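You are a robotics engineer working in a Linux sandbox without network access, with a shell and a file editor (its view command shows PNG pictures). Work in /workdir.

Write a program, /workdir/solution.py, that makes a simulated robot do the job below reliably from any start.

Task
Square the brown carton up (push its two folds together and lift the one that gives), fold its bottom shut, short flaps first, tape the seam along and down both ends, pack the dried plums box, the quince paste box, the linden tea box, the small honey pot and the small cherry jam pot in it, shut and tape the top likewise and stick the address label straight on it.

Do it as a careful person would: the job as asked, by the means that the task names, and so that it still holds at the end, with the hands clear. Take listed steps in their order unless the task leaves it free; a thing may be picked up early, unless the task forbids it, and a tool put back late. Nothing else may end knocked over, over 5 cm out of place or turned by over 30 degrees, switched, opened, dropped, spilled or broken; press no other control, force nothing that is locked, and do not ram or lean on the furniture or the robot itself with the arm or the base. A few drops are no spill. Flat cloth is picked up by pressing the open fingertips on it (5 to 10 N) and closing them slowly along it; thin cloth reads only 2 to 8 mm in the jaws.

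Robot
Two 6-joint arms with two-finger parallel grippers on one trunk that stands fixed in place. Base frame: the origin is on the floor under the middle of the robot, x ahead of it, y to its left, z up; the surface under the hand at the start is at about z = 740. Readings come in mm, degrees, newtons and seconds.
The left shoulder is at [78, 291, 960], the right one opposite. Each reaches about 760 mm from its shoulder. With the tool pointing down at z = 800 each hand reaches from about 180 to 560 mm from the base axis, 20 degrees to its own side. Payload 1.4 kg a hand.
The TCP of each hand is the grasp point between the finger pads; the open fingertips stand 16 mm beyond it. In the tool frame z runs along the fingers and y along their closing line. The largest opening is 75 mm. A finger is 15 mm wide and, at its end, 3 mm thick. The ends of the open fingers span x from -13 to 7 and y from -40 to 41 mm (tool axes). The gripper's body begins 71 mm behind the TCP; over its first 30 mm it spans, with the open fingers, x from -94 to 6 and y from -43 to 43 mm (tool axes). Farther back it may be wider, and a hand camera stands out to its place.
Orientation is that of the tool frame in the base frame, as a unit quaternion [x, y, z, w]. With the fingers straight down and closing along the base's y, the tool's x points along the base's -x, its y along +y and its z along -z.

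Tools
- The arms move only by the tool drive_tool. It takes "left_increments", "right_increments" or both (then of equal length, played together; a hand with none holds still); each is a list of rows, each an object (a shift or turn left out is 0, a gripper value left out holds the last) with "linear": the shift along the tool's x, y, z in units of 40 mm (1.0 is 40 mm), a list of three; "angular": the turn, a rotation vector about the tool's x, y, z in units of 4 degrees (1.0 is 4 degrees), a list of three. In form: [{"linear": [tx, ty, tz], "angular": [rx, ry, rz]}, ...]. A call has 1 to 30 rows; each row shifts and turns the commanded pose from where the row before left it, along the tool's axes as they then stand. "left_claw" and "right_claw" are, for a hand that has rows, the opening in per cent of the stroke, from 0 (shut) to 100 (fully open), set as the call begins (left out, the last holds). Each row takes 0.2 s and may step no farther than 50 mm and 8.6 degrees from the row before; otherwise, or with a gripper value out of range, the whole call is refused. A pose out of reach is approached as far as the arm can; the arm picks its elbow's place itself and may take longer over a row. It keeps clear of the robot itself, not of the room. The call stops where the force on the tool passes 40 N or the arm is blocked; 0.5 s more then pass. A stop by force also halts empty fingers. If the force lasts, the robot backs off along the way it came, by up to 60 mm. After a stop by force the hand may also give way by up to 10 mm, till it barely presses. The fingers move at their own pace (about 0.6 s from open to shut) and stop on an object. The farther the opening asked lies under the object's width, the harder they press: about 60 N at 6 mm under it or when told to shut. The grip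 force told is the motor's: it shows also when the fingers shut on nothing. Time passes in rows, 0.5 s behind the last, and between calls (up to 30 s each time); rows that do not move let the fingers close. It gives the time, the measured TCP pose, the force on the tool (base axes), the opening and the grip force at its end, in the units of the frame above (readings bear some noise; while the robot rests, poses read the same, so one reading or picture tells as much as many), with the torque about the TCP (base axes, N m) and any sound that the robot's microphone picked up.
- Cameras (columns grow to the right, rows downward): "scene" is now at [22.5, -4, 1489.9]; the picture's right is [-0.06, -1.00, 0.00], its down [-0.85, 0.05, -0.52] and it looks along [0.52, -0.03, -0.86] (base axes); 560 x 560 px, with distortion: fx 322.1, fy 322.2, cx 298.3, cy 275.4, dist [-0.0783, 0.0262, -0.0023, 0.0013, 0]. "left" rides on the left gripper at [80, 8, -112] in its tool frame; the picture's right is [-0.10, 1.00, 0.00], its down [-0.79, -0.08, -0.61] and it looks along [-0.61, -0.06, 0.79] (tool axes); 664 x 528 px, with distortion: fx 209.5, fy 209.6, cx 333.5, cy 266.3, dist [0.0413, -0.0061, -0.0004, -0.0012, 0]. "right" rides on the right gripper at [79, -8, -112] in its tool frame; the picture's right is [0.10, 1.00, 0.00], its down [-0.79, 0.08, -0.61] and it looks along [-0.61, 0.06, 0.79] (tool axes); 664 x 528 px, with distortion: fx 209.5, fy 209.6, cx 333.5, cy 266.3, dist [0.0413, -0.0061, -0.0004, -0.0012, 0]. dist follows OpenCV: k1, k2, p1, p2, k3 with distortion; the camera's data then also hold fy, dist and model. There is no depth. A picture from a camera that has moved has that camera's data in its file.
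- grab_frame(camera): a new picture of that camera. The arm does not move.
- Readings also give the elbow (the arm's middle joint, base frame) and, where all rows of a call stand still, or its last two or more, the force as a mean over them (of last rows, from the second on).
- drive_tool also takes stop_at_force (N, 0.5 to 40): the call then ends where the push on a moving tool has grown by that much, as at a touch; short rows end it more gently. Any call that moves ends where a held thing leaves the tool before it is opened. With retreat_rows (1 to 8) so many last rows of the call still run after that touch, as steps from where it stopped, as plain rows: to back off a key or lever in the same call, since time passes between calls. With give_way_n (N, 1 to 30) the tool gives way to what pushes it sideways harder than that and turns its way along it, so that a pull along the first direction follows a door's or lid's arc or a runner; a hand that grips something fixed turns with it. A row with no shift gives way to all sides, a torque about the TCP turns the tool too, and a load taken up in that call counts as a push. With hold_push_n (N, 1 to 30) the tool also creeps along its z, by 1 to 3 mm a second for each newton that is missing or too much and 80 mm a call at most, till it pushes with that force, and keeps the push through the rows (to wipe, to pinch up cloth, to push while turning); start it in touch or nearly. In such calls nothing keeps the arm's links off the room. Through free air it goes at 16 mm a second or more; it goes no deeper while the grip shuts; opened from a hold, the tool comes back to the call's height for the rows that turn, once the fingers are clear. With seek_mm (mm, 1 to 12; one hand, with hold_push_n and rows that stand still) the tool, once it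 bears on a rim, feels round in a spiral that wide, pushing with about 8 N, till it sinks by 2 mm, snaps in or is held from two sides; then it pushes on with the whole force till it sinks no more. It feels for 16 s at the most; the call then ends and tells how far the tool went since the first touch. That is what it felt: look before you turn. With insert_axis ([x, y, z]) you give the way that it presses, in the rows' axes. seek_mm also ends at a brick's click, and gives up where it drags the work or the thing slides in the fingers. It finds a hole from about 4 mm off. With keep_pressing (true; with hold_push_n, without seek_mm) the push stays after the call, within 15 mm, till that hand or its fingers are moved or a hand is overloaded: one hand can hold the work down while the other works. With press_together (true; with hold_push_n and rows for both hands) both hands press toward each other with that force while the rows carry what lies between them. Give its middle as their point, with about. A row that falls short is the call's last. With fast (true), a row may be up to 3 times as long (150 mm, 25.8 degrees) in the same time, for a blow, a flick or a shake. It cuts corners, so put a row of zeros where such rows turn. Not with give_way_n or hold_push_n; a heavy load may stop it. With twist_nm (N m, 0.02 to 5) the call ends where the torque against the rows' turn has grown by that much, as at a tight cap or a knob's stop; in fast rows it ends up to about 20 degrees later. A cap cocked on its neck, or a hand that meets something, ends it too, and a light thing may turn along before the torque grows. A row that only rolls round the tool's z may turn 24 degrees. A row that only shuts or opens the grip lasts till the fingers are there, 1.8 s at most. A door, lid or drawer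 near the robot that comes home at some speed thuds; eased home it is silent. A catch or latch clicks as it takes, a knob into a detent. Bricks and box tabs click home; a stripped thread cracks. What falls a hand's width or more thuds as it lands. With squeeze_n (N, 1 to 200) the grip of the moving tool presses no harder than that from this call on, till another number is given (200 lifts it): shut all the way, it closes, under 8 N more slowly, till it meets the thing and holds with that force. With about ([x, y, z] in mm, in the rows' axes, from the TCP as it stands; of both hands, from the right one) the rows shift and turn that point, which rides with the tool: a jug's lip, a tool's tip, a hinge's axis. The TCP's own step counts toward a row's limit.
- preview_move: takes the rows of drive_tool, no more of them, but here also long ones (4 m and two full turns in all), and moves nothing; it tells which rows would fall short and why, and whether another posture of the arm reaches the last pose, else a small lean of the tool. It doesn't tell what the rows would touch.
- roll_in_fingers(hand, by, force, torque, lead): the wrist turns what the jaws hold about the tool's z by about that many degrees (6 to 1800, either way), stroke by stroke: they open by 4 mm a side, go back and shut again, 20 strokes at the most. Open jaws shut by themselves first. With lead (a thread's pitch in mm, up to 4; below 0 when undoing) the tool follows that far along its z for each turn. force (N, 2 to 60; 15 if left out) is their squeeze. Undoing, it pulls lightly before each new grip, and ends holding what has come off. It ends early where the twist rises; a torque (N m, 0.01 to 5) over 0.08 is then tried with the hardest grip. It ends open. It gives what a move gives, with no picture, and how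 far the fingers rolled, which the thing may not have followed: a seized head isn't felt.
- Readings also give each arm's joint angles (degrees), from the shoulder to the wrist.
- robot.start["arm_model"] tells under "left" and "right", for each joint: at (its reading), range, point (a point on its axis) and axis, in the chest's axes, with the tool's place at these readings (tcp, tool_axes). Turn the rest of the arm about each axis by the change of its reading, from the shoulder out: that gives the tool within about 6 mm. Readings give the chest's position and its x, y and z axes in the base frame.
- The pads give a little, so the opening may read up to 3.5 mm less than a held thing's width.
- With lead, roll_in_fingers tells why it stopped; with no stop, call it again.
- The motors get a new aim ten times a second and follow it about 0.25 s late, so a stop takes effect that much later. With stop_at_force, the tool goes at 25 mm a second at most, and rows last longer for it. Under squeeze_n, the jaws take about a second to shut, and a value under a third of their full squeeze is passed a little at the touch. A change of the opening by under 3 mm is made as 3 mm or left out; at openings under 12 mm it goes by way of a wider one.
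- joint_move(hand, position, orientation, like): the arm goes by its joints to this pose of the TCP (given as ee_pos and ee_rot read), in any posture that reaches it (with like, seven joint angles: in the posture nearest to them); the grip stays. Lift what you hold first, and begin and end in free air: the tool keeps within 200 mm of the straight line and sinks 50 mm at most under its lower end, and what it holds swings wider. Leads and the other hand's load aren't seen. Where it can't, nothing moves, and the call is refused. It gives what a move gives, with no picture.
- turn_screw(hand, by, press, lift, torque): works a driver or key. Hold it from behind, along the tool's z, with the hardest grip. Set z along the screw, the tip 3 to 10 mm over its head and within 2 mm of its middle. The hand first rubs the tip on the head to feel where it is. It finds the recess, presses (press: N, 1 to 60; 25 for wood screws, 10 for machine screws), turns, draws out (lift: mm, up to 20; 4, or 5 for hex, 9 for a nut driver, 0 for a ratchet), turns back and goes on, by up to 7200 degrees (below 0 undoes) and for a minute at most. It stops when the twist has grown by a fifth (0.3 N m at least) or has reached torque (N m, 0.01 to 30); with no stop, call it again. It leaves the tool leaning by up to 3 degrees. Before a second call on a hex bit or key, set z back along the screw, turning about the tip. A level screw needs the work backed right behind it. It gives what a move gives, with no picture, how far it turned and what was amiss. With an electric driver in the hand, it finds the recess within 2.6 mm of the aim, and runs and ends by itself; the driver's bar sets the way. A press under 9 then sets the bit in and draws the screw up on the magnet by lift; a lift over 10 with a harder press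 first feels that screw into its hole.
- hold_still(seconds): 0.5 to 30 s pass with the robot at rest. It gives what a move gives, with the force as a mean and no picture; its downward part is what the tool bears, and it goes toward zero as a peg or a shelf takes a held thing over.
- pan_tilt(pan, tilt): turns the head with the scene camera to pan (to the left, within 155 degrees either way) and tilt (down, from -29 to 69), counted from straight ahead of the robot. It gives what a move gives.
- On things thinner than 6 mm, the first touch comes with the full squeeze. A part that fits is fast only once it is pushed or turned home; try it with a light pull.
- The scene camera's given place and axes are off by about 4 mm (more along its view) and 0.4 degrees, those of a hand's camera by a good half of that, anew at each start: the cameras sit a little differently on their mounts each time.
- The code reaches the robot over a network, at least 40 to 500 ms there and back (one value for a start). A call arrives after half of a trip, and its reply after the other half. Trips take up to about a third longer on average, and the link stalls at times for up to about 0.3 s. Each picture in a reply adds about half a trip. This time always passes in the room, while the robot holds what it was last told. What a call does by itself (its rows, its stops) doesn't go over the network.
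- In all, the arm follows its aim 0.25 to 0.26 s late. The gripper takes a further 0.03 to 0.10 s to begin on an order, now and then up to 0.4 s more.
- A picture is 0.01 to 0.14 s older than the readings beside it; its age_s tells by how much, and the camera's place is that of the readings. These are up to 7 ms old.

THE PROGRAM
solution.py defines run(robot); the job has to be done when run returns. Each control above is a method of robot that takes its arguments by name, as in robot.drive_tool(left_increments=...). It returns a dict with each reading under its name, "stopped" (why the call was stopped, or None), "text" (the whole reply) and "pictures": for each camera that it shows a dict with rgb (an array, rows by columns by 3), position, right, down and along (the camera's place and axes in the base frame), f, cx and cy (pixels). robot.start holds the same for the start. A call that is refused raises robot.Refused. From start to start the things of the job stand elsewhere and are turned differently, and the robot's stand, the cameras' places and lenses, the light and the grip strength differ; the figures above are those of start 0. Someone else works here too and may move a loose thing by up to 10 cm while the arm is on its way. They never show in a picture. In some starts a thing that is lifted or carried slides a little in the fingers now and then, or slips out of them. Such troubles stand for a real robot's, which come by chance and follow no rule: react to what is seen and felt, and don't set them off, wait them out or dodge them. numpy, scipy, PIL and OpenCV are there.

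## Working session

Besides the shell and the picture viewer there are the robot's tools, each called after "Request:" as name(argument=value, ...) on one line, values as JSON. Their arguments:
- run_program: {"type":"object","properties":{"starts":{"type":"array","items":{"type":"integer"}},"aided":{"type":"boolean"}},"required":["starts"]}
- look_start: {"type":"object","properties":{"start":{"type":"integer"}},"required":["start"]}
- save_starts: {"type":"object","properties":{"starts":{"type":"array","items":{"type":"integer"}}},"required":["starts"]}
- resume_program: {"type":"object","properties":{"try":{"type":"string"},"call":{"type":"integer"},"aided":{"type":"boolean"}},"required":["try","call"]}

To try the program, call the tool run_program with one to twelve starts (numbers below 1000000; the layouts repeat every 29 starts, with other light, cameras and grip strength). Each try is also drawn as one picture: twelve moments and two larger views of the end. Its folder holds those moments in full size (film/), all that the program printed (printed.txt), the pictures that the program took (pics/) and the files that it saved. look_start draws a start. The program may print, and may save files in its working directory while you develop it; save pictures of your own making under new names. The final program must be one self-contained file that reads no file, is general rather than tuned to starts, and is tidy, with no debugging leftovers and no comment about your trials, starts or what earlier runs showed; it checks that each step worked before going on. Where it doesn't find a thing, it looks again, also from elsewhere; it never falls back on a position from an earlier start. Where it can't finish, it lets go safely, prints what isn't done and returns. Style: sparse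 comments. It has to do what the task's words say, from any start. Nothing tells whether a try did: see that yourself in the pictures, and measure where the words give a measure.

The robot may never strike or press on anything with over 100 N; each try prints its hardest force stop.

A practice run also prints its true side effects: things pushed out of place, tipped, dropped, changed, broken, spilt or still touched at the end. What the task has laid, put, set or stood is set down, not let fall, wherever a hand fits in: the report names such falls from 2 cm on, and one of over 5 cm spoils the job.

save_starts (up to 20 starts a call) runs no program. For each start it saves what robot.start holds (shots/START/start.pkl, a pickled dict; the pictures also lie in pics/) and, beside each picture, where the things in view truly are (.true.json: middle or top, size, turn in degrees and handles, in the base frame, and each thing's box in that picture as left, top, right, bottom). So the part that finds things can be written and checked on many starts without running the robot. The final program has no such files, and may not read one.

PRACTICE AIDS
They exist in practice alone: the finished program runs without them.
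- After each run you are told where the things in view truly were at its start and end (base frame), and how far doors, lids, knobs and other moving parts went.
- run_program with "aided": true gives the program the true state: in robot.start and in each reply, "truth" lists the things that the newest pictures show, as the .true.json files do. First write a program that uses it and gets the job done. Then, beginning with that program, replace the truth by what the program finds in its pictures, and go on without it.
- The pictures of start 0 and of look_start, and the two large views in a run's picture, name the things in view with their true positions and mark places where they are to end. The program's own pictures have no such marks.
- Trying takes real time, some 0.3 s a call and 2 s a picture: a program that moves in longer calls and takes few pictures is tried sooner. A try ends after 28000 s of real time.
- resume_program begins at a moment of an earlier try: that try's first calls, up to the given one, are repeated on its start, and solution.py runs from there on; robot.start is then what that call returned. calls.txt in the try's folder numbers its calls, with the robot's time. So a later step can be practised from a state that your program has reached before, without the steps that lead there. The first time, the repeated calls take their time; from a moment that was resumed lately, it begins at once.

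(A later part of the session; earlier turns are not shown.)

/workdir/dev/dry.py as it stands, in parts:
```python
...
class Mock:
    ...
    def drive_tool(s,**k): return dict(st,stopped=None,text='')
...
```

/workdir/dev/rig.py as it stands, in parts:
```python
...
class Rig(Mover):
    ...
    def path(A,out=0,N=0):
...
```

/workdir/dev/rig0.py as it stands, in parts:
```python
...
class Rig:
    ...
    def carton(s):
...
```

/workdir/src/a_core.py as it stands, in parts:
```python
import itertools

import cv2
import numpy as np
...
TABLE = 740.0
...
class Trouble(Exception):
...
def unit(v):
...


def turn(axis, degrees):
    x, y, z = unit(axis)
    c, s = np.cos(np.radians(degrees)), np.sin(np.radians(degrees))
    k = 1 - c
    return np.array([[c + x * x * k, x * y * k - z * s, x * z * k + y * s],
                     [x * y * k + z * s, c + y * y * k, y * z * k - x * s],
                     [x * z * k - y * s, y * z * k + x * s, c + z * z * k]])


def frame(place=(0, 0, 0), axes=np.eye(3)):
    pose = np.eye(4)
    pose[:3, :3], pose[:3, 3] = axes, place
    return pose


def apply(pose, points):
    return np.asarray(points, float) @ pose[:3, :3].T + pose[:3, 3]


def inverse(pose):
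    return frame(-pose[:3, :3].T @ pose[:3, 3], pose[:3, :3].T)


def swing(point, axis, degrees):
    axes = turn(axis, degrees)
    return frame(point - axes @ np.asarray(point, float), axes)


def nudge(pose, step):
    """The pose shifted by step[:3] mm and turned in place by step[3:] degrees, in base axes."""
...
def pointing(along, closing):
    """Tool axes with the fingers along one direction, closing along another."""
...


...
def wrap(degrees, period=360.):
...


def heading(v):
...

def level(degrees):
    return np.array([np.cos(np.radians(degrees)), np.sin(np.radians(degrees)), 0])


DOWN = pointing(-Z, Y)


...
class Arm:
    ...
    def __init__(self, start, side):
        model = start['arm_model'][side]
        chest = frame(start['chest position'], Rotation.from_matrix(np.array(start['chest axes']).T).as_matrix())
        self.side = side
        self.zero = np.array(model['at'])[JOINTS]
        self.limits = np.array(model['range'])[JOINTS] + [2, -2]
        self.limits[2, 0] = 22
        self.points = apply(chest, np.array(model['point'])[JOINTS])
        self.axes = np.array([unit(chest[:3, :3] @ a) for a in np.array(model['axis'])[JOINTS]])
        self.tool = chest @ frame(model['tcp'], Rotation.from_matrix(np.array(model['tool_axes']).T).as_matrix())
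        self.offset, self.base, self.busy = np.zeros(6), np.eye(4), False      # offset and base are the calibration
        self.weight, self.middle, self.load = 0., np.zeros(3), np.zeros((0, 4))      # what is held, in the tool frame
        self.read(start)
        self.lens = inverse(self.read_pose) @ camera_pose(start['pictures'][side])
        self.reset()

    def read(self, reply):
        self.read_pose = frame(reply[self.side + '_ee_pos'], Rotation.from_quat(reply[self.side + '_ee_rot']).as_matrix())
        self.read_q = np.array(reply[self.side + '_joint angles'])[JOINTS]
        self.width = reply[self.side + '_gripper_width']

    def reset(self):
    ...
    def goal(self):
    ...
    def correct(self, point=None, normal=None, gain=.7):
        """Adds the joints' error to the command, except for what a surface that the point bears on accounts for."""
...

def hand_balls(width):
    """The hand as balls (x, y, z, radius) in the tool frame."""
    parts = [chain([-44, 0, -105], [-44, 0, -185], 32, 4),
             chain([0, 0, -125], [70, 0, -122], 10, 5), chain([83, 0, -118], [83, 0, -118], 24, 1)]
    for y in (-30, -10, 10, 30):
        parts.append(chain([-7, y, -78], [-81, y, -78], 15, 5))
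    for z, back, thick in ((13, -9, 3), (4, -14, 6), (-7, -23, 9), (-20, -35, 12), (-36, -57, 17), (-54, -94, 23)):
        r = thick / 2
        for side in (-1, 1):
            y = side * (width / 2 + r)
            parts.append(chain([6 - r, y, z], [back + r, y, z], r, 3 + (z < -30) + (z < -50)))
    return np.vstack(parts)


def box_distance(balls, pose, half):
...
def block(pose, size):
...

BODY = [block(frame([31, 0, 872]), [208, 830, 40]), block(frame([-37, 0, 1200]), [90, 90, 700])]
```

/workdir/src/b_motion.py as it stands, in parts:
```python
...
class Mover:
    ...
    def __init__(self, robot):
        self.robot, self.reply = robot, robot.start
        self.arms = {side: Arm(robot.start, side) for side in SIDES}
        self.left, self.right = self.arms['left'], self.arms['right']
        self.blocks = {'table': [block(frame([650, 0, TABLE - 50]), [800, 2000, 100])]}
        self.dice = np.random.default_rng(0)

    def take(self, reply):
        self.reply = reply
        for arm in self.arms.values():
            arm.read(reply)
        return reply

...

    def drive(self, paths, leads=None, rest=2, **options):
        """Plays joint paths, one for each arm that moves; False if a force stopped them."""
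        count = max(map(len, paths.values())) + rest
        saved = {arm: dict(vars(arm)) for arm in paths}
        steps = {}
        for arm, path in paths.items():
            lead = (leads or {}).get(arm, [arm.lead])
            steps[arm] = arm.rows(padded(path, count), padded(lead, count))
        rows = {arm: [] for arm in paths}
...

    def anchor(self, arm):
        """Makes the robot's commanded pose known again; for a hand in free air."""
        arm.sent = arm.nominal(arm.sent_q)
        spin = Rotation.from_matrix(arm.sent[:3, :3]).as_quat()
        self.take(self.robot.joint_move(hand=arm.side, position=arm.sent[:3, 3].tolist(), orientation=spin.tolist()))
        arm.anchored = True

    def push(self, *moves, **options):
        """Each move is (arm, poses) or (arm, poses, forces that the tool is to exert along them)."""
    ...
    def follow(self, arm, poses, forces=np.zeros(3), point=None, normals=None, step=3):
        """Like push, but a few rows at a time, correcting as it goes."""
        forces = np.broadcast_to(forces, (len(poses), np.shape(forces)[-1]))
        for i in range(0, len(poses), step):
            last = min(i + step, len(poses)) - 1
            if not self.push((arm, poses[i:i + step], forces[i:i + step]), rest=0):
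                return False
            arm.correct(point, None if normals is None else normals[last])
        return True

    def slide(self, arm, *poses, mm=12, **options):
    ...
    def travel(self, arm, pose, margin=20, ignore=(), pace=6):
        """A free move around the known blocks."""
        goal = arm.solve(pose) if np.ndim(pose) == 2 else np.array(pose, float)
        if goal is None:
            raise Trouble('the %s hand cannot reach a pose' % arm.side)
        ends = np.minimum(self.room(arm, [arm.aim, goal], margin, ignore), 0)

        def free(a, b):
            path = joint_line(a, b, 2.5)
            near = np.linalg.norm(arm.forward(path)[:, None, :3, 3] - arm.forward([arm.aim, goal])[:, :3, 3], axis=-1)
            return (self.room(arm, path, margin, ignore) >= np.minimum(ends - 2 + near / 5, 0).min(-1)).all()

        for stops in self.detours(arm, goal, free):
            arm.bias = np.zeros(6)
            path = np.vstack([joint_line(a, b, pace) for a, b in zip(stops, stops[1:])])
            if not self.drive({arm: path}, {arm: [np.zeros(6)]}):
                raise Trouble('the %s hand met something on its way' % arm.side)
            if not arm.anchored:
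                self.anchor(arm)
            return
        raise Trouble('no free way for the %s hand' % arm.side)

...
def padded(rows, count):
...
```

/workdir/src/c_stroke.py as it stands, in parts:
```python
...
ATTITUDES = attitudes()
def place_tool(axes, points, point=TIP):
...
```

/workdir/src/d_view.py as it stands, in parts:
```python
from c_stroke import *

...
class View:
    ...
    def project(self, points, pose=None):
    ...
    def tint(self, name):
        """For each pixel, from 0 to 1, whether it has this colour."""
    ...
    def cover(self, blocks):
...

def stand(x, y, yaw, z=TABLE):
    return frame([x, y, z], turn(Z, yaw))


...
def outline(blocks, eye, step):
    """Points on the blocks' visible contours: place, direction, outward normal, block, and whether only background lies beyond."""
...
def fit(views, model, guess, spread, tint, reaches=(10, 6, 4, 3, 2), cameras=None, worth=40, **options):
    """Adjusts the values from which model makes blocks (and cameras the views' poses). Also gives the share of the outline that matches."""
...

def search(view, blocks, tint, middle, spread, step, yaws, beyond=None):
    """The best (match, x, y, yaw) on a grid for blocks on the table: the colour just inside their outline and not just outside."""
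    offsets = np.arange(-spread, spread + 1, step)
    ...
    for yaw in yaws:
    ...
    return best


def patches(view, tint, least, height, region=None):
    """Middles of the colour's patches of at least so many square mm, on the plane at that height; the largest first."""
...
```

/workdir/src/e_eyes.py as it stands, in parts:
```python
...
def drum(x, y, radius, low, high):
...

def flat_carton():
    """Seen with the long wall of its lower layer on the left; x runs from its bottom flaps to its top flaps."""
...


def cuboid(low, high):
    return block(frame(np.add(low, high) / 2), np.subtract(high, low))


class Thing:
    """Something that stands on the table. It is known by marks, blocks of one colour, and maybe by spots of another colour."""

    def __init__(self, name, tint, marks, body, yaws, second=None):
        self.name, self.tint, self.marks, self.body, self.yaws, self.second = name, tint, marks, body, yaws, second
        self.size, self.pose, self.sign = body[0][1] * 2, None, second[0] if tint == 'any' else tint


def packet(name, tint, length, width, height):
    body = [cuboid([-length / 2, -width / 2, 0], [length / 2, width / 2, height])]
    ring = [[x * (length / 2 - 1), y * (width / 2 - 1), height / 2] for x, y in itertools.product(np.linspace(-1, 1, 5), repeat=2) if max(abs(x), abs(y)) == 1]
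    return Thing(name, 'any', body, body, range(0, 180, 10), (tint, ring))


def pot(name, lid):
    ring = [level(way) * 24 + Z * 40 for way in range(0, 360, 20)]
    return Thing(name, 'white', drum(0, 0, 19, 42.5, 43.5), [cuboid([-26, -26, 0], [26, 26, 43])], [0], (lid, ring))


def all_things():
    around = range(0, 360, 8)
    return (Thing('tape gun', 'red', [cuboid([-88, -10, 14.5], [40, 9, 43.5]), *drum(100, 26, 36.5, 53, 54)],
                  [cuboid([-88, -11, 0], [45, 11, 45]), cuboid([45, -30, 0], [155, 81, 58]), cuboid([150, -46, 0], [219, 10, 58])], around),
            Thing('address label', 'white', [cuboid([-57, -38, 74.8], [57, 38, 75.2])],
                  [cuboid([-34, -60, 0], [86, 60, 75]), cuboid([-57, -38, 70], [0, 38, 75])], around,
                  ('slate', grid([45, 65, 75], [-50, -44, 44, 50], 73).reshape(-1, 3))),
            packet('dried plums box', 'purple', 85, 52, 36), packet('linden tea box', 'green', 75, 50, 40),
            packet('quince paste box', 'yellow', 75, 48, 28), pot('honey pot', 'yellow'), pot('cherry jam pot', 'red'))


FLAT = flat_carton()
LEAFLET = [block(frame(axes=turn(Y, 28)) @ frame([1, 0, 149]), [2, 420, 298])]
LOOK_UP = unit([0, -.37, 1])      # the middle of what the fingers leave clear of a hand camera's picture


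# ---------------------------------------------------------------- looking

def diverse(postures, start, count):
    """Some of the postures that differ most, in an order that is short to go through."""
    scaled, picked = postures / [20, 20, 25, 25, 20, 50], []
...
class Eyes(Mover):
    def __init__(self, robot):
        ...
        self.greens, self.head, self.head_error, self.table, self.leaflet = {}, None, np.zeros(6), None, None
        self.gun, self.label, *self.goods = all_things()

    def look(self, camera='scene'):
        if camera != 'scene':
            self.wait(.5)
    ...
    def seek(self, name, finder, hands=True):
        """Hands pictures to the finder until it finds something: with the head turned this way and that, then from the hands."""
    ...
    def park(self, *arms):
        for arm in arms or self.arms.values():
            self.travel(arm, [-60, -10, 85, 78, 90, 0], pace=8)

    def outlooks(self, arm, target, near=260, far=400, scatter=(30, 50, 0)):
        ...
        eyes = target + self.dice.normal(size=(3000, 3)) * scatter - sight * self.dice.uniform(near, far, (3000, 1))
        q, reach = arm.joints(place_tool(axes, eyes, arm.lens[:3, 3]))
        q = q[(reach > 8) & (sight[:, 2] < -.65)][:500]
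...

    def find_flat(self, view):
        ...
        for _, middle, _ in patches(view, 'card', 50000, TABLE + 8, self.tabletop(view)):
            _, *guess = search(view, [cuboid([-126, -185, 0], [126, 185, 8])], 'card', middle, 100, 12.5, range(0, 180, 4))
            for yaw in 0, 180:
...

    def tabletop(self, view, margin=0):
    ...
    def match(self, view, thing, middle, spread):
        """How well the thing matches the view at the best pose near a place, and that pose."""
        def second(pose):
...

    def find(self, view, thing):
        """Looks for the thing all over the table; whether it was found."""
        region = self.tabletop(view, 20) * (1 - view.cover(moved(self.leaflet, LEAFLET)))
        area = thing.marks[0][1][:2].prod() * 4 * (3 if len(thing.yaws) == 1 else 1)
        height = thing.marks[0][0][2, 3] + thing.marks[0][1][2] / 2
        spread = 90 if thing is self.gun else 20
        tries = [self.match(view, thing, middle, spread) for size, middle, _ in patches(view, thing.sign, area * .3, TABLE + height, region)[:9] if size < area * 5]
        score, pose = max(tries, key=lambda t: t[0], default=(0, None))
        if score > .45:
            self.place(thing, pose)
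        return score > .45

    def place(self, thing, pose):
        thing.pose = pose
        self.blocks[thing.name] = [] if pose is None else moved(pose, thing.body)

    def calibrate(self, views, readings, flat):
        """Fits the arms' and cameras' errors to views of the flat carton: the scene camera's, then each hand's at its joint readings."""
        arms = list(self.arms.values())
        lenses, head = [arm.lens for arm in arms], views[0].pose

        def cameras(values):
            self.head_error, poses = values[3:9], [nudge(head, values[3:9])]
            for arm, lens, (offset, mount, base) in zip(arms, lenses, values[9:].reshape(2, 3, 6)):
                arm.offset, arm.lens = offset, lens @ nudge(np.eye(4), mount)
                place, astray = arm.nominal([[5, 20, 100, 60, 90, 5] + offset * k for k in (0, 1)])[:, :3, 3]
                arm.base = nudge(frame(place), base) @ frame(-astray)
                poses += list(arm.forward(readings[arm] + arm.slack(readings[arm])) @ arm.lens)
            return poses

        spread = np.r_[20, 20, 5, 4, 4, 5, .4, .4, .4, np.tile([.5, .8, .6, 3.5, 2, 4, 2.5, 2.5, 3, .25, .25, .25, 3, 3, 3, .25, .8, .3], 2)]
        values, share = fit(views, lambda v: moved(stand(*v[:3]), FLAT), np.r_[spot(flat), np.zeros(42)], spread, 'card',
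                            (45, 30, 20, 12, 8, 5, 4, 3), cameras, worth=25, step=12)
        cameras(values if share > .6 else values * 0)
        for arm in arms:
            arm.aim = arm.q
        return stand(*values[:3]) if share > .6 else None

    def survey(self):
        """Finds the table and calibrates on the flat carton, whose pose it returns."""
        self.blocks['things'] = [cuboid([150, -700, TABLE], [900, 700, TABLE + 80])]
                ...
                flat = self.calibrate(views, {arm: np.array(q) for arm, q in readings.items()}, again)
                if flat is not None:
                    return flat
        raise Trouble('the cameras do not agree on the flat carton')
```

```bash
cd /workdir && grep -h " grip [0-9]\.[0-9]*$" runs/0[4-7]*/log.txt | sort | uniq -c | sort -rn | head -12; grep -h "lean" runs/068_start12/log.txt runs/036_start12/log.txt | cut -c1-260 | tail -4; mkdir -p old && cp -r src old/src_v1 && python3 - <<'E'
import re
p='/workdir/src/a_core.py'; s=open(p).read()
s=s.replace('import itertools\n','import itertools\nfrom contextlib import contextmanager\n')
a=s.index('def turn('); b=s.index('def apply(')
s=s[:a]+'''def turn(axis, degrees):
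    x, y, z = unit(axis)
    cross, angle = np.array([[0, -z, y], [z, 0, -x], [-y, x, 0]]), np.radians(degrees)[..., None, None]
    return np.eye(3) + np.sin(angle) * cross + (1 - np.cos(angle)) * (cross @ cross)


def frame(place=(0, 0, 0), axes=np.eye(3)):
    pose = np.zeros((*np.broadcast_shapes(np.shape(place)[:-1], axes.shape[:-2]), 4, 4))
    pose[..., :3, :3], pose[..., :3, 3], pose[..., 3, 3] = axes, place, 1
    return pose


def xyz(x, y, z):
    return np.stack(np.broadcast_arrays(x, y, z), -1).astype(float)


def ways(*choices):
    """All combinations, as one array for each list of choices."""
    return np.array(list(itertools.product(*choices)), float).T


'''+s[b:]
s=s.replace('''def swing(point, axis, degrees):
    axes = turn(axis, degrees)
    return frame(point - axes @ np.asarray(point, float), axes)


''','')
s=s.replace('''    return np.array([np.cos(np.radians(degrees)), np.sin(np.radians(degrees)), 0])


DOWN = pointing(-Z, Y)
''','''    return xyz(np.cos(np.radians(degrees)), np.sin(np.radians(degrees)), 0)


def stand(x, y, yaw, z=TABLE):
    return frame(xyz(x, y, z), turn(Z, yaw))


def spot(pose):
    return np.array([*pose[:2, 3], heading(pose[:3, 0])])


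def grid(*axes):
    return np.stack(np.meshgrid(*axes, indexing='ij'), -1).astype(float).squeeze()


DOWN = pointing(-Z, Y)
TIP = np.array([-1., 0, 15])


def tip_at(place, axes, point=TIP):
    return frame(place, axes) @ frame(-np.asarray(point, float))


def back(pose, mm):
    return pose @ frame(-Z * mm)


def lifted(pose, mm):
    return frame(np.multiply.outer(mm, Z)) @ pose
''')
s=s.replace('''        self.weight, self.middle, self.load = 0., np.zeros(3), np.zeros((0, 4))      # what is held, in the tool frame
''','''        self.hold(None)
''')
s=s.replace('''    def read(self, reply):''','''    def hold(self, thing, grasp=np.eye(4)):
        """Notes what the hand holds; grasp is the tool's pose in the thing's frame."""
        self.thing, self.grasp, self.weight, self.middle, self.load = thing, grasp, 0., np.zeros(3), np.zeros((0, 4))
        if thing:
            self.weight, self.middle, self.load = thing.weight, apply(inverse(grasp), thing.middle), filling(moved(inverse(grasp), thing.body))

    @contextmanager
    def as_if(self, thing=None, grasp=None, **state):
        saved = dict(vars(self))
        if thing:
            self.hold(thing, grasp)
        vars(self).update(state)
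        try:
            yield
        finally:
            vars(self).update(saved)

    def read(self, reply):''')
s=s.replace('''BODY = [''','''def cuboid(low, high):
    return block(frame(np.add(low, high) / 2), np.subtract(high, low))


def moved(pose, blocks):
    return [(pose @ place, half) for place, half in blocks]


def filling(blocks):
    balls = []
    for pose, half in blocks:
        radius = half.min()
        centres = ways(*[np.linspace(radius - h, h - radius, int(np.ceil(1.3 * (h / radius - 1.2))) + 1) for h in half]).T
        balls.append(np.c_[apply(pose, centres), np.full(len(centres), radius + 2)])
    return np.vstack(balls)


BODY = [''')
s=s.replace('def hand_balls(width):','@lru_cache(maxsize=64)\ndef hand_balls(width):').replace('from contextlib import contextmanager\n','from contextlib import contextmanager\nfrom functools import lru_cache\n')
open(p,'w').write(s)

p='/workdir/src/d_view.py'; s=open(p).read()
s=s.replace('from c_stroke','from c_carton')
a=s.index('def stand('); b=s.index('HULL =')
s=s[:a]+s[b:]
s=s.replace('def search(','''def misses(view, blocks, tint):
    """How many points of the contours have no edge in the picture."""
    places, _, out, _, free = outline(blocks, view.pose[:3, 3], 6)
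    pixels = view.project(places)
    normals = view.project(places + out) - pixels
    spots = pixels[:, None] + np.arange(-3, 4)[:, None] * (normals / (np.linalg.norm(normals, axis=1, keepdims=True) + 1e-9))[:, None]
    member, light = view.read(view.tint(tint), spots, 0), view.read(view.colour, spots, 0)[..., 2]
    step = np.abs(light[:, 3:-1] - light[:, 1:-3]).max(1)
    edge = member[:, :2].max(1) * np.where(free, 1 - member[:, -1], np.minimum(step / .25, 1))
    return (1 - edge) @ (view.read(view.clear, spots, 0).min(1) > .9)


def search(''')
open(p,'w').write(s)

p='/workdir/src/b_motion.py'; s=open(p).read()
a=s.index('    def drive('); b=s.index('    def anchor(')
s=s[:a]+'''    def drive(self, paths, leads=None, rest=2, preview=False, regardless=False, **options):
        """Plays joint paths, one for each arm that moves. With preview, it moves nothing and returns False if the robot objects."""
        count = max(map(len, paths.values())) + rest
        leads = {arm: padded((leads or {}).get(arm, [arm.lead]), count) for arm in paths}
        saved = {arm: dict(vars(arm)) for arm in paths}
        steps = {arm: arm.rows(padded(path, count), leads[arm]) for arm, path in paths.items()}
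        rows = {arm: [] for arm in paths}
        for i in range(count):
            longest = max(len(s[i]) for s in steps.values())
            for arm in paths:
                rows[arm] += steps[arm][i] + [{}] * (longest - len(steps[arm][i]))
        count = len(rows[arm])
        for i, part in enumerate(np.array_split(np.arange(count), -(-count // 30))):
            call = {arm.side + '_increments': [rows[arm][k] for k in part] for arm in paths}
            if preview and not i and 'fall short' in self.robot.preview_move(**call)['text']:
                for arm in paths:
                    vars(arm).update(saved[arm])
                return False
            reply = self.take(self.robot.drive_tool(**call, **options))
            if reply['stopped'] or 'out of reach' in reply['text']:
                for arm in self.arms.values():
                    arm.reset()
                if not (regardless and 'left the tool' in reply['text']):
                    raise Trouble(reply['stopped'] or 'an arm fell short of its path')
                done = sum(np.abs(np.array(padded(path, len(leads[arm]))) - arm.q).sum(1) for arm, path in paths.items()).argmin()
                return self.drive({arm: padded(path, len(leads[arm]))[done:] for arm, path in paths.items()},
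                                  {arm: leads[arm][done:] for arm in paths}, regardless=True)
        return True

'''+s[b:]
s=s.replace('''            if not self.push((arm, poses[i:i + step], forces[i:i + step]), rest=0):
                return False
            arm.correct(point, None if normals is None else normals[last])
        return True
''','''            self.push((arm, poses[i:i + step], forces[i:i + step]), rest=0)
            arm.correct(point, None if normals is None else normals[last])
''')
s=s.replace('''            if not self.drive({arm: path}, {arm: [np.zeros(6)]}):
                raise Trouble('the %s hand met something on its way' % arm.side)
            if not arm.anchored:
                self.anchor(arm)
            return
''','''            if self.drive({arm: path}, {arm: [np.zeros(6)]}, preview=True):
                return arm.anchored or self.anchor(arm)
''')
s=s.replace('''        self.reply = reply
        for arm''','''        self.reply = reply
        self.sounds += [sound for sound in ('rip', 'snap') for row in reply['text'].split('\\n') if row.startswith('heard') and sound in row]
        for arm''')
s=s.replace("self.dice = np.random.default_rng(0)","self.dice, self.sounds = np.random.default_rng(0), []")
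open(p,'w').write(s)
E
rm src/c_stroke.py; cat > src/c_carton.py <<'E'
from b_motion import *


# ---------------------------------------------------------------- the carton

HALF = np.array([111.7, 76.5, 50.5])      # to the middle of the card; x runs along the seam
FLAP, CARD = 75.5, 3.5
OUTSIDE = HALF + CARD / 2
ON_FLAPS, ON_BOTTOM = TABLE + HALF[2] + FLAP, TABLE + OUTSIDE[2]      # heights of its middle
SHORT_FLAPS, LONG_FLAPS = ((1, 0), (-1, 0)), ((0, 1), (0, -1))
FLAPS = SHORT_FLAPS + LONG_FLAPS
FOOT = [cuboid([-OUTSIDE[0], -OUTSIDE[1], 0], [OUTSIDE[0], OUTSIDE[1], 100])]


def flat_carton():
    """Seen with the long wall of its lower layer on the left; x runs from its bottom flaps to its top flaps."""
    blocks = []
    for a, b, wall in (([-35, 1.75], [185, 1.75], 50.7), ([-185, 11], [35, 11], 50.7), ([35, 11], [185, 5.5], 47.2), ([-185, 7], [-35, 1.75], 47.2)):
        a, b = np.r_[0, a], np.r_[0, b]
        middle, width = frame((a + b) / 2, np.c_[X, unit(b - a), np.cross(X, unit(b - a))]), np.linalg.norm(b - a)
        blocks.append(block(middle, [2 * wall, width, CARD]))
        blocks += [block(middle @ frame(X * end * (wall + FLAP / 2)), [FLAP, width - 6, CARD]) for end in (-1, 1)]
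    return blocks


FLAT, FLAT_FOOT = flat_carton(), [cuboid([-126, -185, 0], [126, 185, 8])]
LOWER_WALL = frame([0, 75, 0])      # in the frame of the flat carton


def tube(base, angle):
    """The carton lying on a long wall, whose middle is at base, and opened by this angle."""
    rise = turn(X, -angle) @ -Y * 2 * HALF[1]
    a, b = np.array([[0, HALF[0], CARD / 2], [0, -HALF[0], CARD / 2]])
    corners = [a, b, b + rise, a + rise]
    return [block(base @ frame((p + q) / 2, np.c_[X, unit(q - p), np.cross(X, unit(q - p))]), [2 * (HALF[2] + FLAP), np.linalg.norm(q - p), CARD])
            for p, q in zip(corners, corners[1:] + corners[:1])]


def flap_frame(box, flap, angle):
    """At an upper flap's hinge: x along it, y out of the flap's outer face, z toward its free edge."""
    out = np.array([*flap, 0.])
    return box @ frame(out * HALF + Z * (HALF[2] - CARD * abs(flap[0])), np.c_[np.cross(out, Z), out, Z] @ turn(X, angle))


def panels(box, angles):
    """The walls, down to the table, and then the upper flaps as blocks."""
    walls, flaps = [], []
    for flap in FLAPS:
        width, hinge = 2 * HALF[abs(flap[0])], flap_frame(box, flap, 0)
        depth = hinge[2, 3] - TABLE
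        walls.append(block(hinge @ frame([0, 0, -depth / 2]), [width + CARD, CARD, depth]))
        flaps.append(block(flap_frame(box, flap, angles[flap]) @ frame([0, 0, FLAP / 2]), [width - 7, CARD, FLAP]))
    return walls + flaps


def solid(box, above=0.):
    """The standing carton as one block, up to so far above its walls."""
    return moved(box, [cuboid([-OUTSIDE[0], -OUTSIDE[1], TABLE - box[2, 3]], OUTSIDE + Z * above)])
E
python3 - <<'E'
p='/workdir/src/e_eyes.py'; s=open(p).read()
a=s.index('def flat_carton'); b=s.index('LEAFLET =')
s=s[:a]+'''class Thing:
    """Something that stands on the table. It is known by marks, blocks of one colour, and maybe by spots of another colour."""

    def __init__(self, name, tint, marks, body, yaws, second=None, weight=.8, middle=(0, 0, 20)):
        self.name, self.tint, self.marks, self.body, self.yaws, self.second = name, tint, marks, body, yaws, second
        self.size, self.weight, self.middle, self.round = body[0][1] * 2, weight, np.array(middle, float), len(yaws) == 1
        self.sign, self.pose, self.doubted = second[0] if tint == 'any' else tint, None, None


def packet(name, tint, length, width, height):
    body = [cuboid([-length / 2, -width / 2, 0], [length / 2, width / 2, height])]
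    ring = [[x * (length / 2 - 1), y * (width / 2 - 1), height / 2] for x, y in itertools.product(np.linspace(-1, 1, 5), repeat=2) if max(abs(x), abs(y)) == 1]
    return Thing(name, 'any', body, body, range(0, 180, 10), (tint, ring))


def pot(name, lid):
    ring = level(np.arange(0, 360, 20)) * 24 + Z * 40
    return Thing(name, 'white', drum(0, 0, 19, 42.5, 43.5), [cuboid([-25, -25, 0], [25, 25, 43])], [0], (lid, ring))


def all_things():
    """The goods come in the order of packing."""
    around = range(0, 360, 8)
    return (Thing('tape gun', 'red', [cuboid([-88, -10, 14.5], [40, 9, 43.5]), *drum(100, 26, 36.5, 53, 54)],
                  [cuboid([-88, -12, 14], [50, 12, 44]), cuboid([50, -24, 0], [150, 76, 56]), cuboid([150, -45, 0], [219, 5, 58])], around,
                  weight=4.5, middle=(76, 14, 34)),
            Thing('address label', 'white', [cuboid([-57, -38, 74.8], [57, 38, 75.2])],
                  [cuboid([-40, -60, 0], [86, 60, 75]), cuboid([-57, -38, 70], [0, 38, 75])], around,
                  ('slate', grid([45, 65, 75], [-50, -44, 44, 50], 73).reshape(-1, 3))),
            packet('dried plums box', 'purple', 85, 52, 36), packet('linden tea box', 'green', 75, 50, 40),
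            pot('honey pot', 'yellow'), pot('cherry jam pot', 'red'), packet('quince paste box', 'yellow', 75, 48, 28))


'''+s[b:]
s=s.replace('''

# ---------------------------------------------------------------- looking
''','''ATTITUDES = np.concatenate([turn(level(way), lean) @ DOWN @ turn(Z, np.arange(0, 360, 15))
                            for lean in range(0, 85, 12) for way in np.arange(0, 360, 360 / max(1, round(lean / 2.6)))])
PARKED = np.array([-60., -10, 85, 78, 90, 0])


# ---------------------------------------------------------------- looking
''')
s=s.replace('''        for arm in arms or self.arms.values():
            self.travel(arm, [-60, -10, 85, 78, 90, 0], pace=8)
''','''        for arm in arms or sorted(self.arms.values(), key=lambda arm: -arm.goal[2, 3]):
            arm.busy = False
            if np.abs(arm.aim - PARKED).max() > 3:
                self.travel(arm, PARKED, pace=8)
''')
s=s.replace('place_tool(axes, eyes, arm.lens[:3, 3])','tip_at(eyes, axes, arm.lens[:3, 3])')
s=s.replace("[cuboid([-126, -185, 0], [126, 185, 8])]","FLAT_FOOT")
a=s.index('    def find(self'); b=s.index('    def calibrate(')
s=s[:a]+'''    def find(self, view, thing):
        """The thing's pose, near its last place or anywhere on the table."""
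        if thing.pose is not None:
            score, pose = self.match(view, thing, thing.pose[:2, 3], 15)
            if score > .55:
                return pose
        taken = [b for name, blocks in self.blocks.items() if name not in (thing.name, 'table', 'leaflet') for b in blocks]
        region = self.tabletop(view, 20) * (1 - view.cover(moved(self.leaflet, LEAFLET)))
        area = thing.marks[0][1][:2].prod() * 4 * (3 if thing.round else 1)
        height = TABLE + thing.marks[0][0][2, 3] + thing.marks[0][1][2] / 2
        tries = [self.match(view, thing, middle, 90 if thing is self.gun else 20)
                 for size, middle, _ in patches(view, thing.sign, area * .3, height, region)[:9] if size < area * 5]
        tries = [(score, pose) for score, pose in tries if all(box_distance(np.r_[apply(pose, thing.middle), 0], *b) > 0 for b in taken)]
        score, pose = max(tries, key=lambda t: t[0], default=(0, None))
        return pose if score > .45 else None

    def place(self, thing, pose):
        thing.pose = pose
        self.blocks[thing.name] = [] if pose is None else moved(pose, thing.body)

    def see(self, *things):
        """Brings the places of things up to date, from one picture where it can."""
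        self.park()
        view = self.look()
        for thing in things:
            pose = self.find(view, thing)
            self.place(thing, self.seek('the ' + thing.name, lambda other: self.find(other, thing)) if pose is None else pose)

    def confirm(self, arm, thing):
        """A last look with the hand that is about to take the thing."""
        score, pose = self.match(self.look(arm.side), thing, thing.pose[:2, 3], 12)
        step = spot(pose) - spot(thing.pose)
        step[2] = 0 if thing.round else wrap(step[2], 180)
        if score > .45 and abs(step[2]) < 12:
            self.place(thing, stand(*(spot(thing.pose) + step)))
        elif thing.doubted is None or np.linalg.norm(thing.doubted - thing.pose[:2, 3]) > 10:
            thing.doubted = thing.pose[:2, 3]
            raise Trouble('the %s is not where it was' % thing.name)

    def locate(self, model, guesses, spread, tint='card'):
        """The values of a model of the carton, x, y and yaw first, that fit the picture best; the first guess is the likeliest."""
        def refine(view, values):
            for inner, reaches in (False, (12, 8, 5)), (True, (5, 3, 2)):
                values, share = fit([view], model, values, spread, tint, reaches, inner=inner, worth=80)
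            return misses(view, model(values), tint), share, values

        def finder(view):
            fits = []
            for guess in np.array(guesses, float):
                found = refine(view, guess)
                if found[1] < .75:
                    shape = moved(inverse(stand(*guess[:3])), model(guess))
                    _, *place = search(view, shape, tint, guess[:2], 132, 12, guess[2] + np.arange(-42, 43, 7))
                    found = max(found, refine(view, np.r_[place, guess[3:]]), key=lambda f: f[1])
                if found[1] > .55:
                    fits.append((found[0] + 6 * bool(fits), found[2]))
            return min(fits, key=lambda f: f[0], default=(0, None))[1]

        self.park()
        return self.seek('the carton', finder)

    def see_tube(self):
        """The lying carton: where its lower wall is, and how far it is open."""
        guesses = [[*spot(self.base), angle] for angle in sorted({self.opening, 3, 25, 50, 90}, key=lambda a: abs(a - self.opening))]
        *place, self.opening = self.locate(lambda v: tube(stand(*v[:3]), v[3]), guesses, [20, 20, 8, 12])
        self.base = stand(*place)
        if self.opening < 8:
            self.base, self.opening = self.seek('the flat carton', self.find_flat) @ LOWER_WALL, 2
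        self.blocks['carton'] = tube(self.base, self.opening)

    def see_box(self):
        """The standing carton and its flaps; one that was to be folded may have stayed as it was."""
        def model(values):
            box = stand(*values[:3], height)
            box[:3, 1] += box[:3, 0] * np.radians(values[3])
            if self.sealed:
                return solid(box)
            return panels(box, dict(zip(FLAPS, values[4:]))) + [block(box @ frame(-Z * 49), [226, 156, 6])] * int(height < ON_FLAPS)

        height, changed = self.box[2, 3], [flap for flap in FLAPS if abs(self.angles[flap] - self.seen[flap]) > 20]
        options = itertools.product(*[(self.angles[flap], self.seen[flap])[:1 + (flap in changed and not self.sealed)] for flap in FLAPS])
        values = self.locate(model, [[*spot(self.box), 0, *angles] for angles in options], [20, 20, 8, 1.5, 10, 10, 10, 10])
        self.note(stand(*values[:3], height), dict(zip(FLAPS, values[4:])))
        self.seen = dict(self.angles)

    def note(self, box, angles=()):
        self.box = box
        self.angles.update(angles)
        self.blocks['carton'] = solid(box, FLAP * np.cos(np.radians(np.clip(min(self.angles.values()), 0, 90))))

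'''+s[b:]
s=s.replace('''        self.gun, self.label, *self.goods = all_things()
''','''        self.gun, self.label, *self.goods = all_things()
        self.base, self.opening, self.box, self.sealed = None, 2, None, False
        self.angles, self.seen = dict.fromkeys(FLAPS, 0.), dict.fromkeys(FLAPS, 0.)
''')
s=s.replace('"""Finds the table and calibrates on the flat carton, whose pose it returns."""','"""Finds the table and calibrates on the flat carton."""')
s=s.replace('''                if flat is not None:
                    return flat
''','''                if flat is not None:
                    self.base = flat @ LOWER_WALL
                    self.blocks['carton'] = tube(self.base, self.opening)
                    self.see(self.gun, self.label, *sorted(self.goods, key=lambda thing: thing.round))
                    del self.blocks['things']
                    return
''')
s=s.replace("(thing.name, 'table', 'leaflet')","(thing.name, 'table', 'leaflet', 'things')")
open(p,'w').write(s)
E
cd src && python3 -c "
from e_eyes import *
print(len(ATTITUDES),[len(filling(t.body)) for t in all_things() if 'label' not in t.name])
B=stand(400,0,90,800)
import sys; sys.path.insert(0,'../old/src_v1')
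print(flap_frame(B,(0,1),30).round(2))
"; cd ../old/src_v1; python3 -c "
from d_view import *
print(len(ATTITUDES),flap_frame(stand(400,0,90,800),(0,1),30).round(2))"
```

```text
     21 left grip 0.0
     14 right grip 0.0
     12 left grip 2.6
      1 left grip 0.3
left (1, 0) [22.  20.  20.6 15.7 14.3  9.6] (lean 60 to -98, x to 98) (lean 48 to -110, x to 77) (lean 48 to -110, x to 77) (lean 48 to -110, x to 55) (lean 36 to -116, x to 59) (lean 36 to -116, x to 77)
right (-1, 0) [22.  20.5 22.  19.  14.4  9.7] (lean 36 to 64, x to -171) (lean 36 to 64, x to -171) (lean 36 to 64, x to -156) (lean 36 to 64, x to -139) (lean 36 to 64, x to -121) (lean 36 to 64, x to -103)
left (1, 0) [18.6 22.  21.7 18.9 14.4 11.9] (lean 48 to -70, x to -163) (lean 48 to -70, x to -174) (lean 48 to -70, x to 161) (lean 36 to -64, x to 139) (lean 36 to -64, x to 121) (lean 24 to -70, x to 121)
right (-1, 0) [18.5 22.  21.6 19.1 14.5 10.7] (lean 48 to 90, x to -170) (lean 48 to 90, x to -159) (lean 48 to 90, x to -146) (lean 36 to 90, x to -108) (lean 36 to 90, x to -90) (lean 24 to 90, x to -90)
3120 [20, 6, 4, 1, 1, 6]
[[ 0.000e+00 -8.700e-01  5.000e-01  3.235e+02]
 [ 1.000e+00  0.000e+00 -0.000e+00  0.000e+00]
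 [ 0.000e+00  5.000e-01  8.700e-01  8.505e+02]
 [ 0.000e+00  0.000e+00  0.000e+00  1.000e+00]]
3120 [[ 0.000e+00 -8.700e-01  5.000e-01  3.235e+02]
 [ 1.000e+00  0.000e+00 -0.000e+00  0.000e+00]
 [ 0.000e+00  5.000e-01  8.700e-01  8.505e+02]
 [ 0.000e+00  0.000e+00  0.000e+00  1.000e+00]]
```

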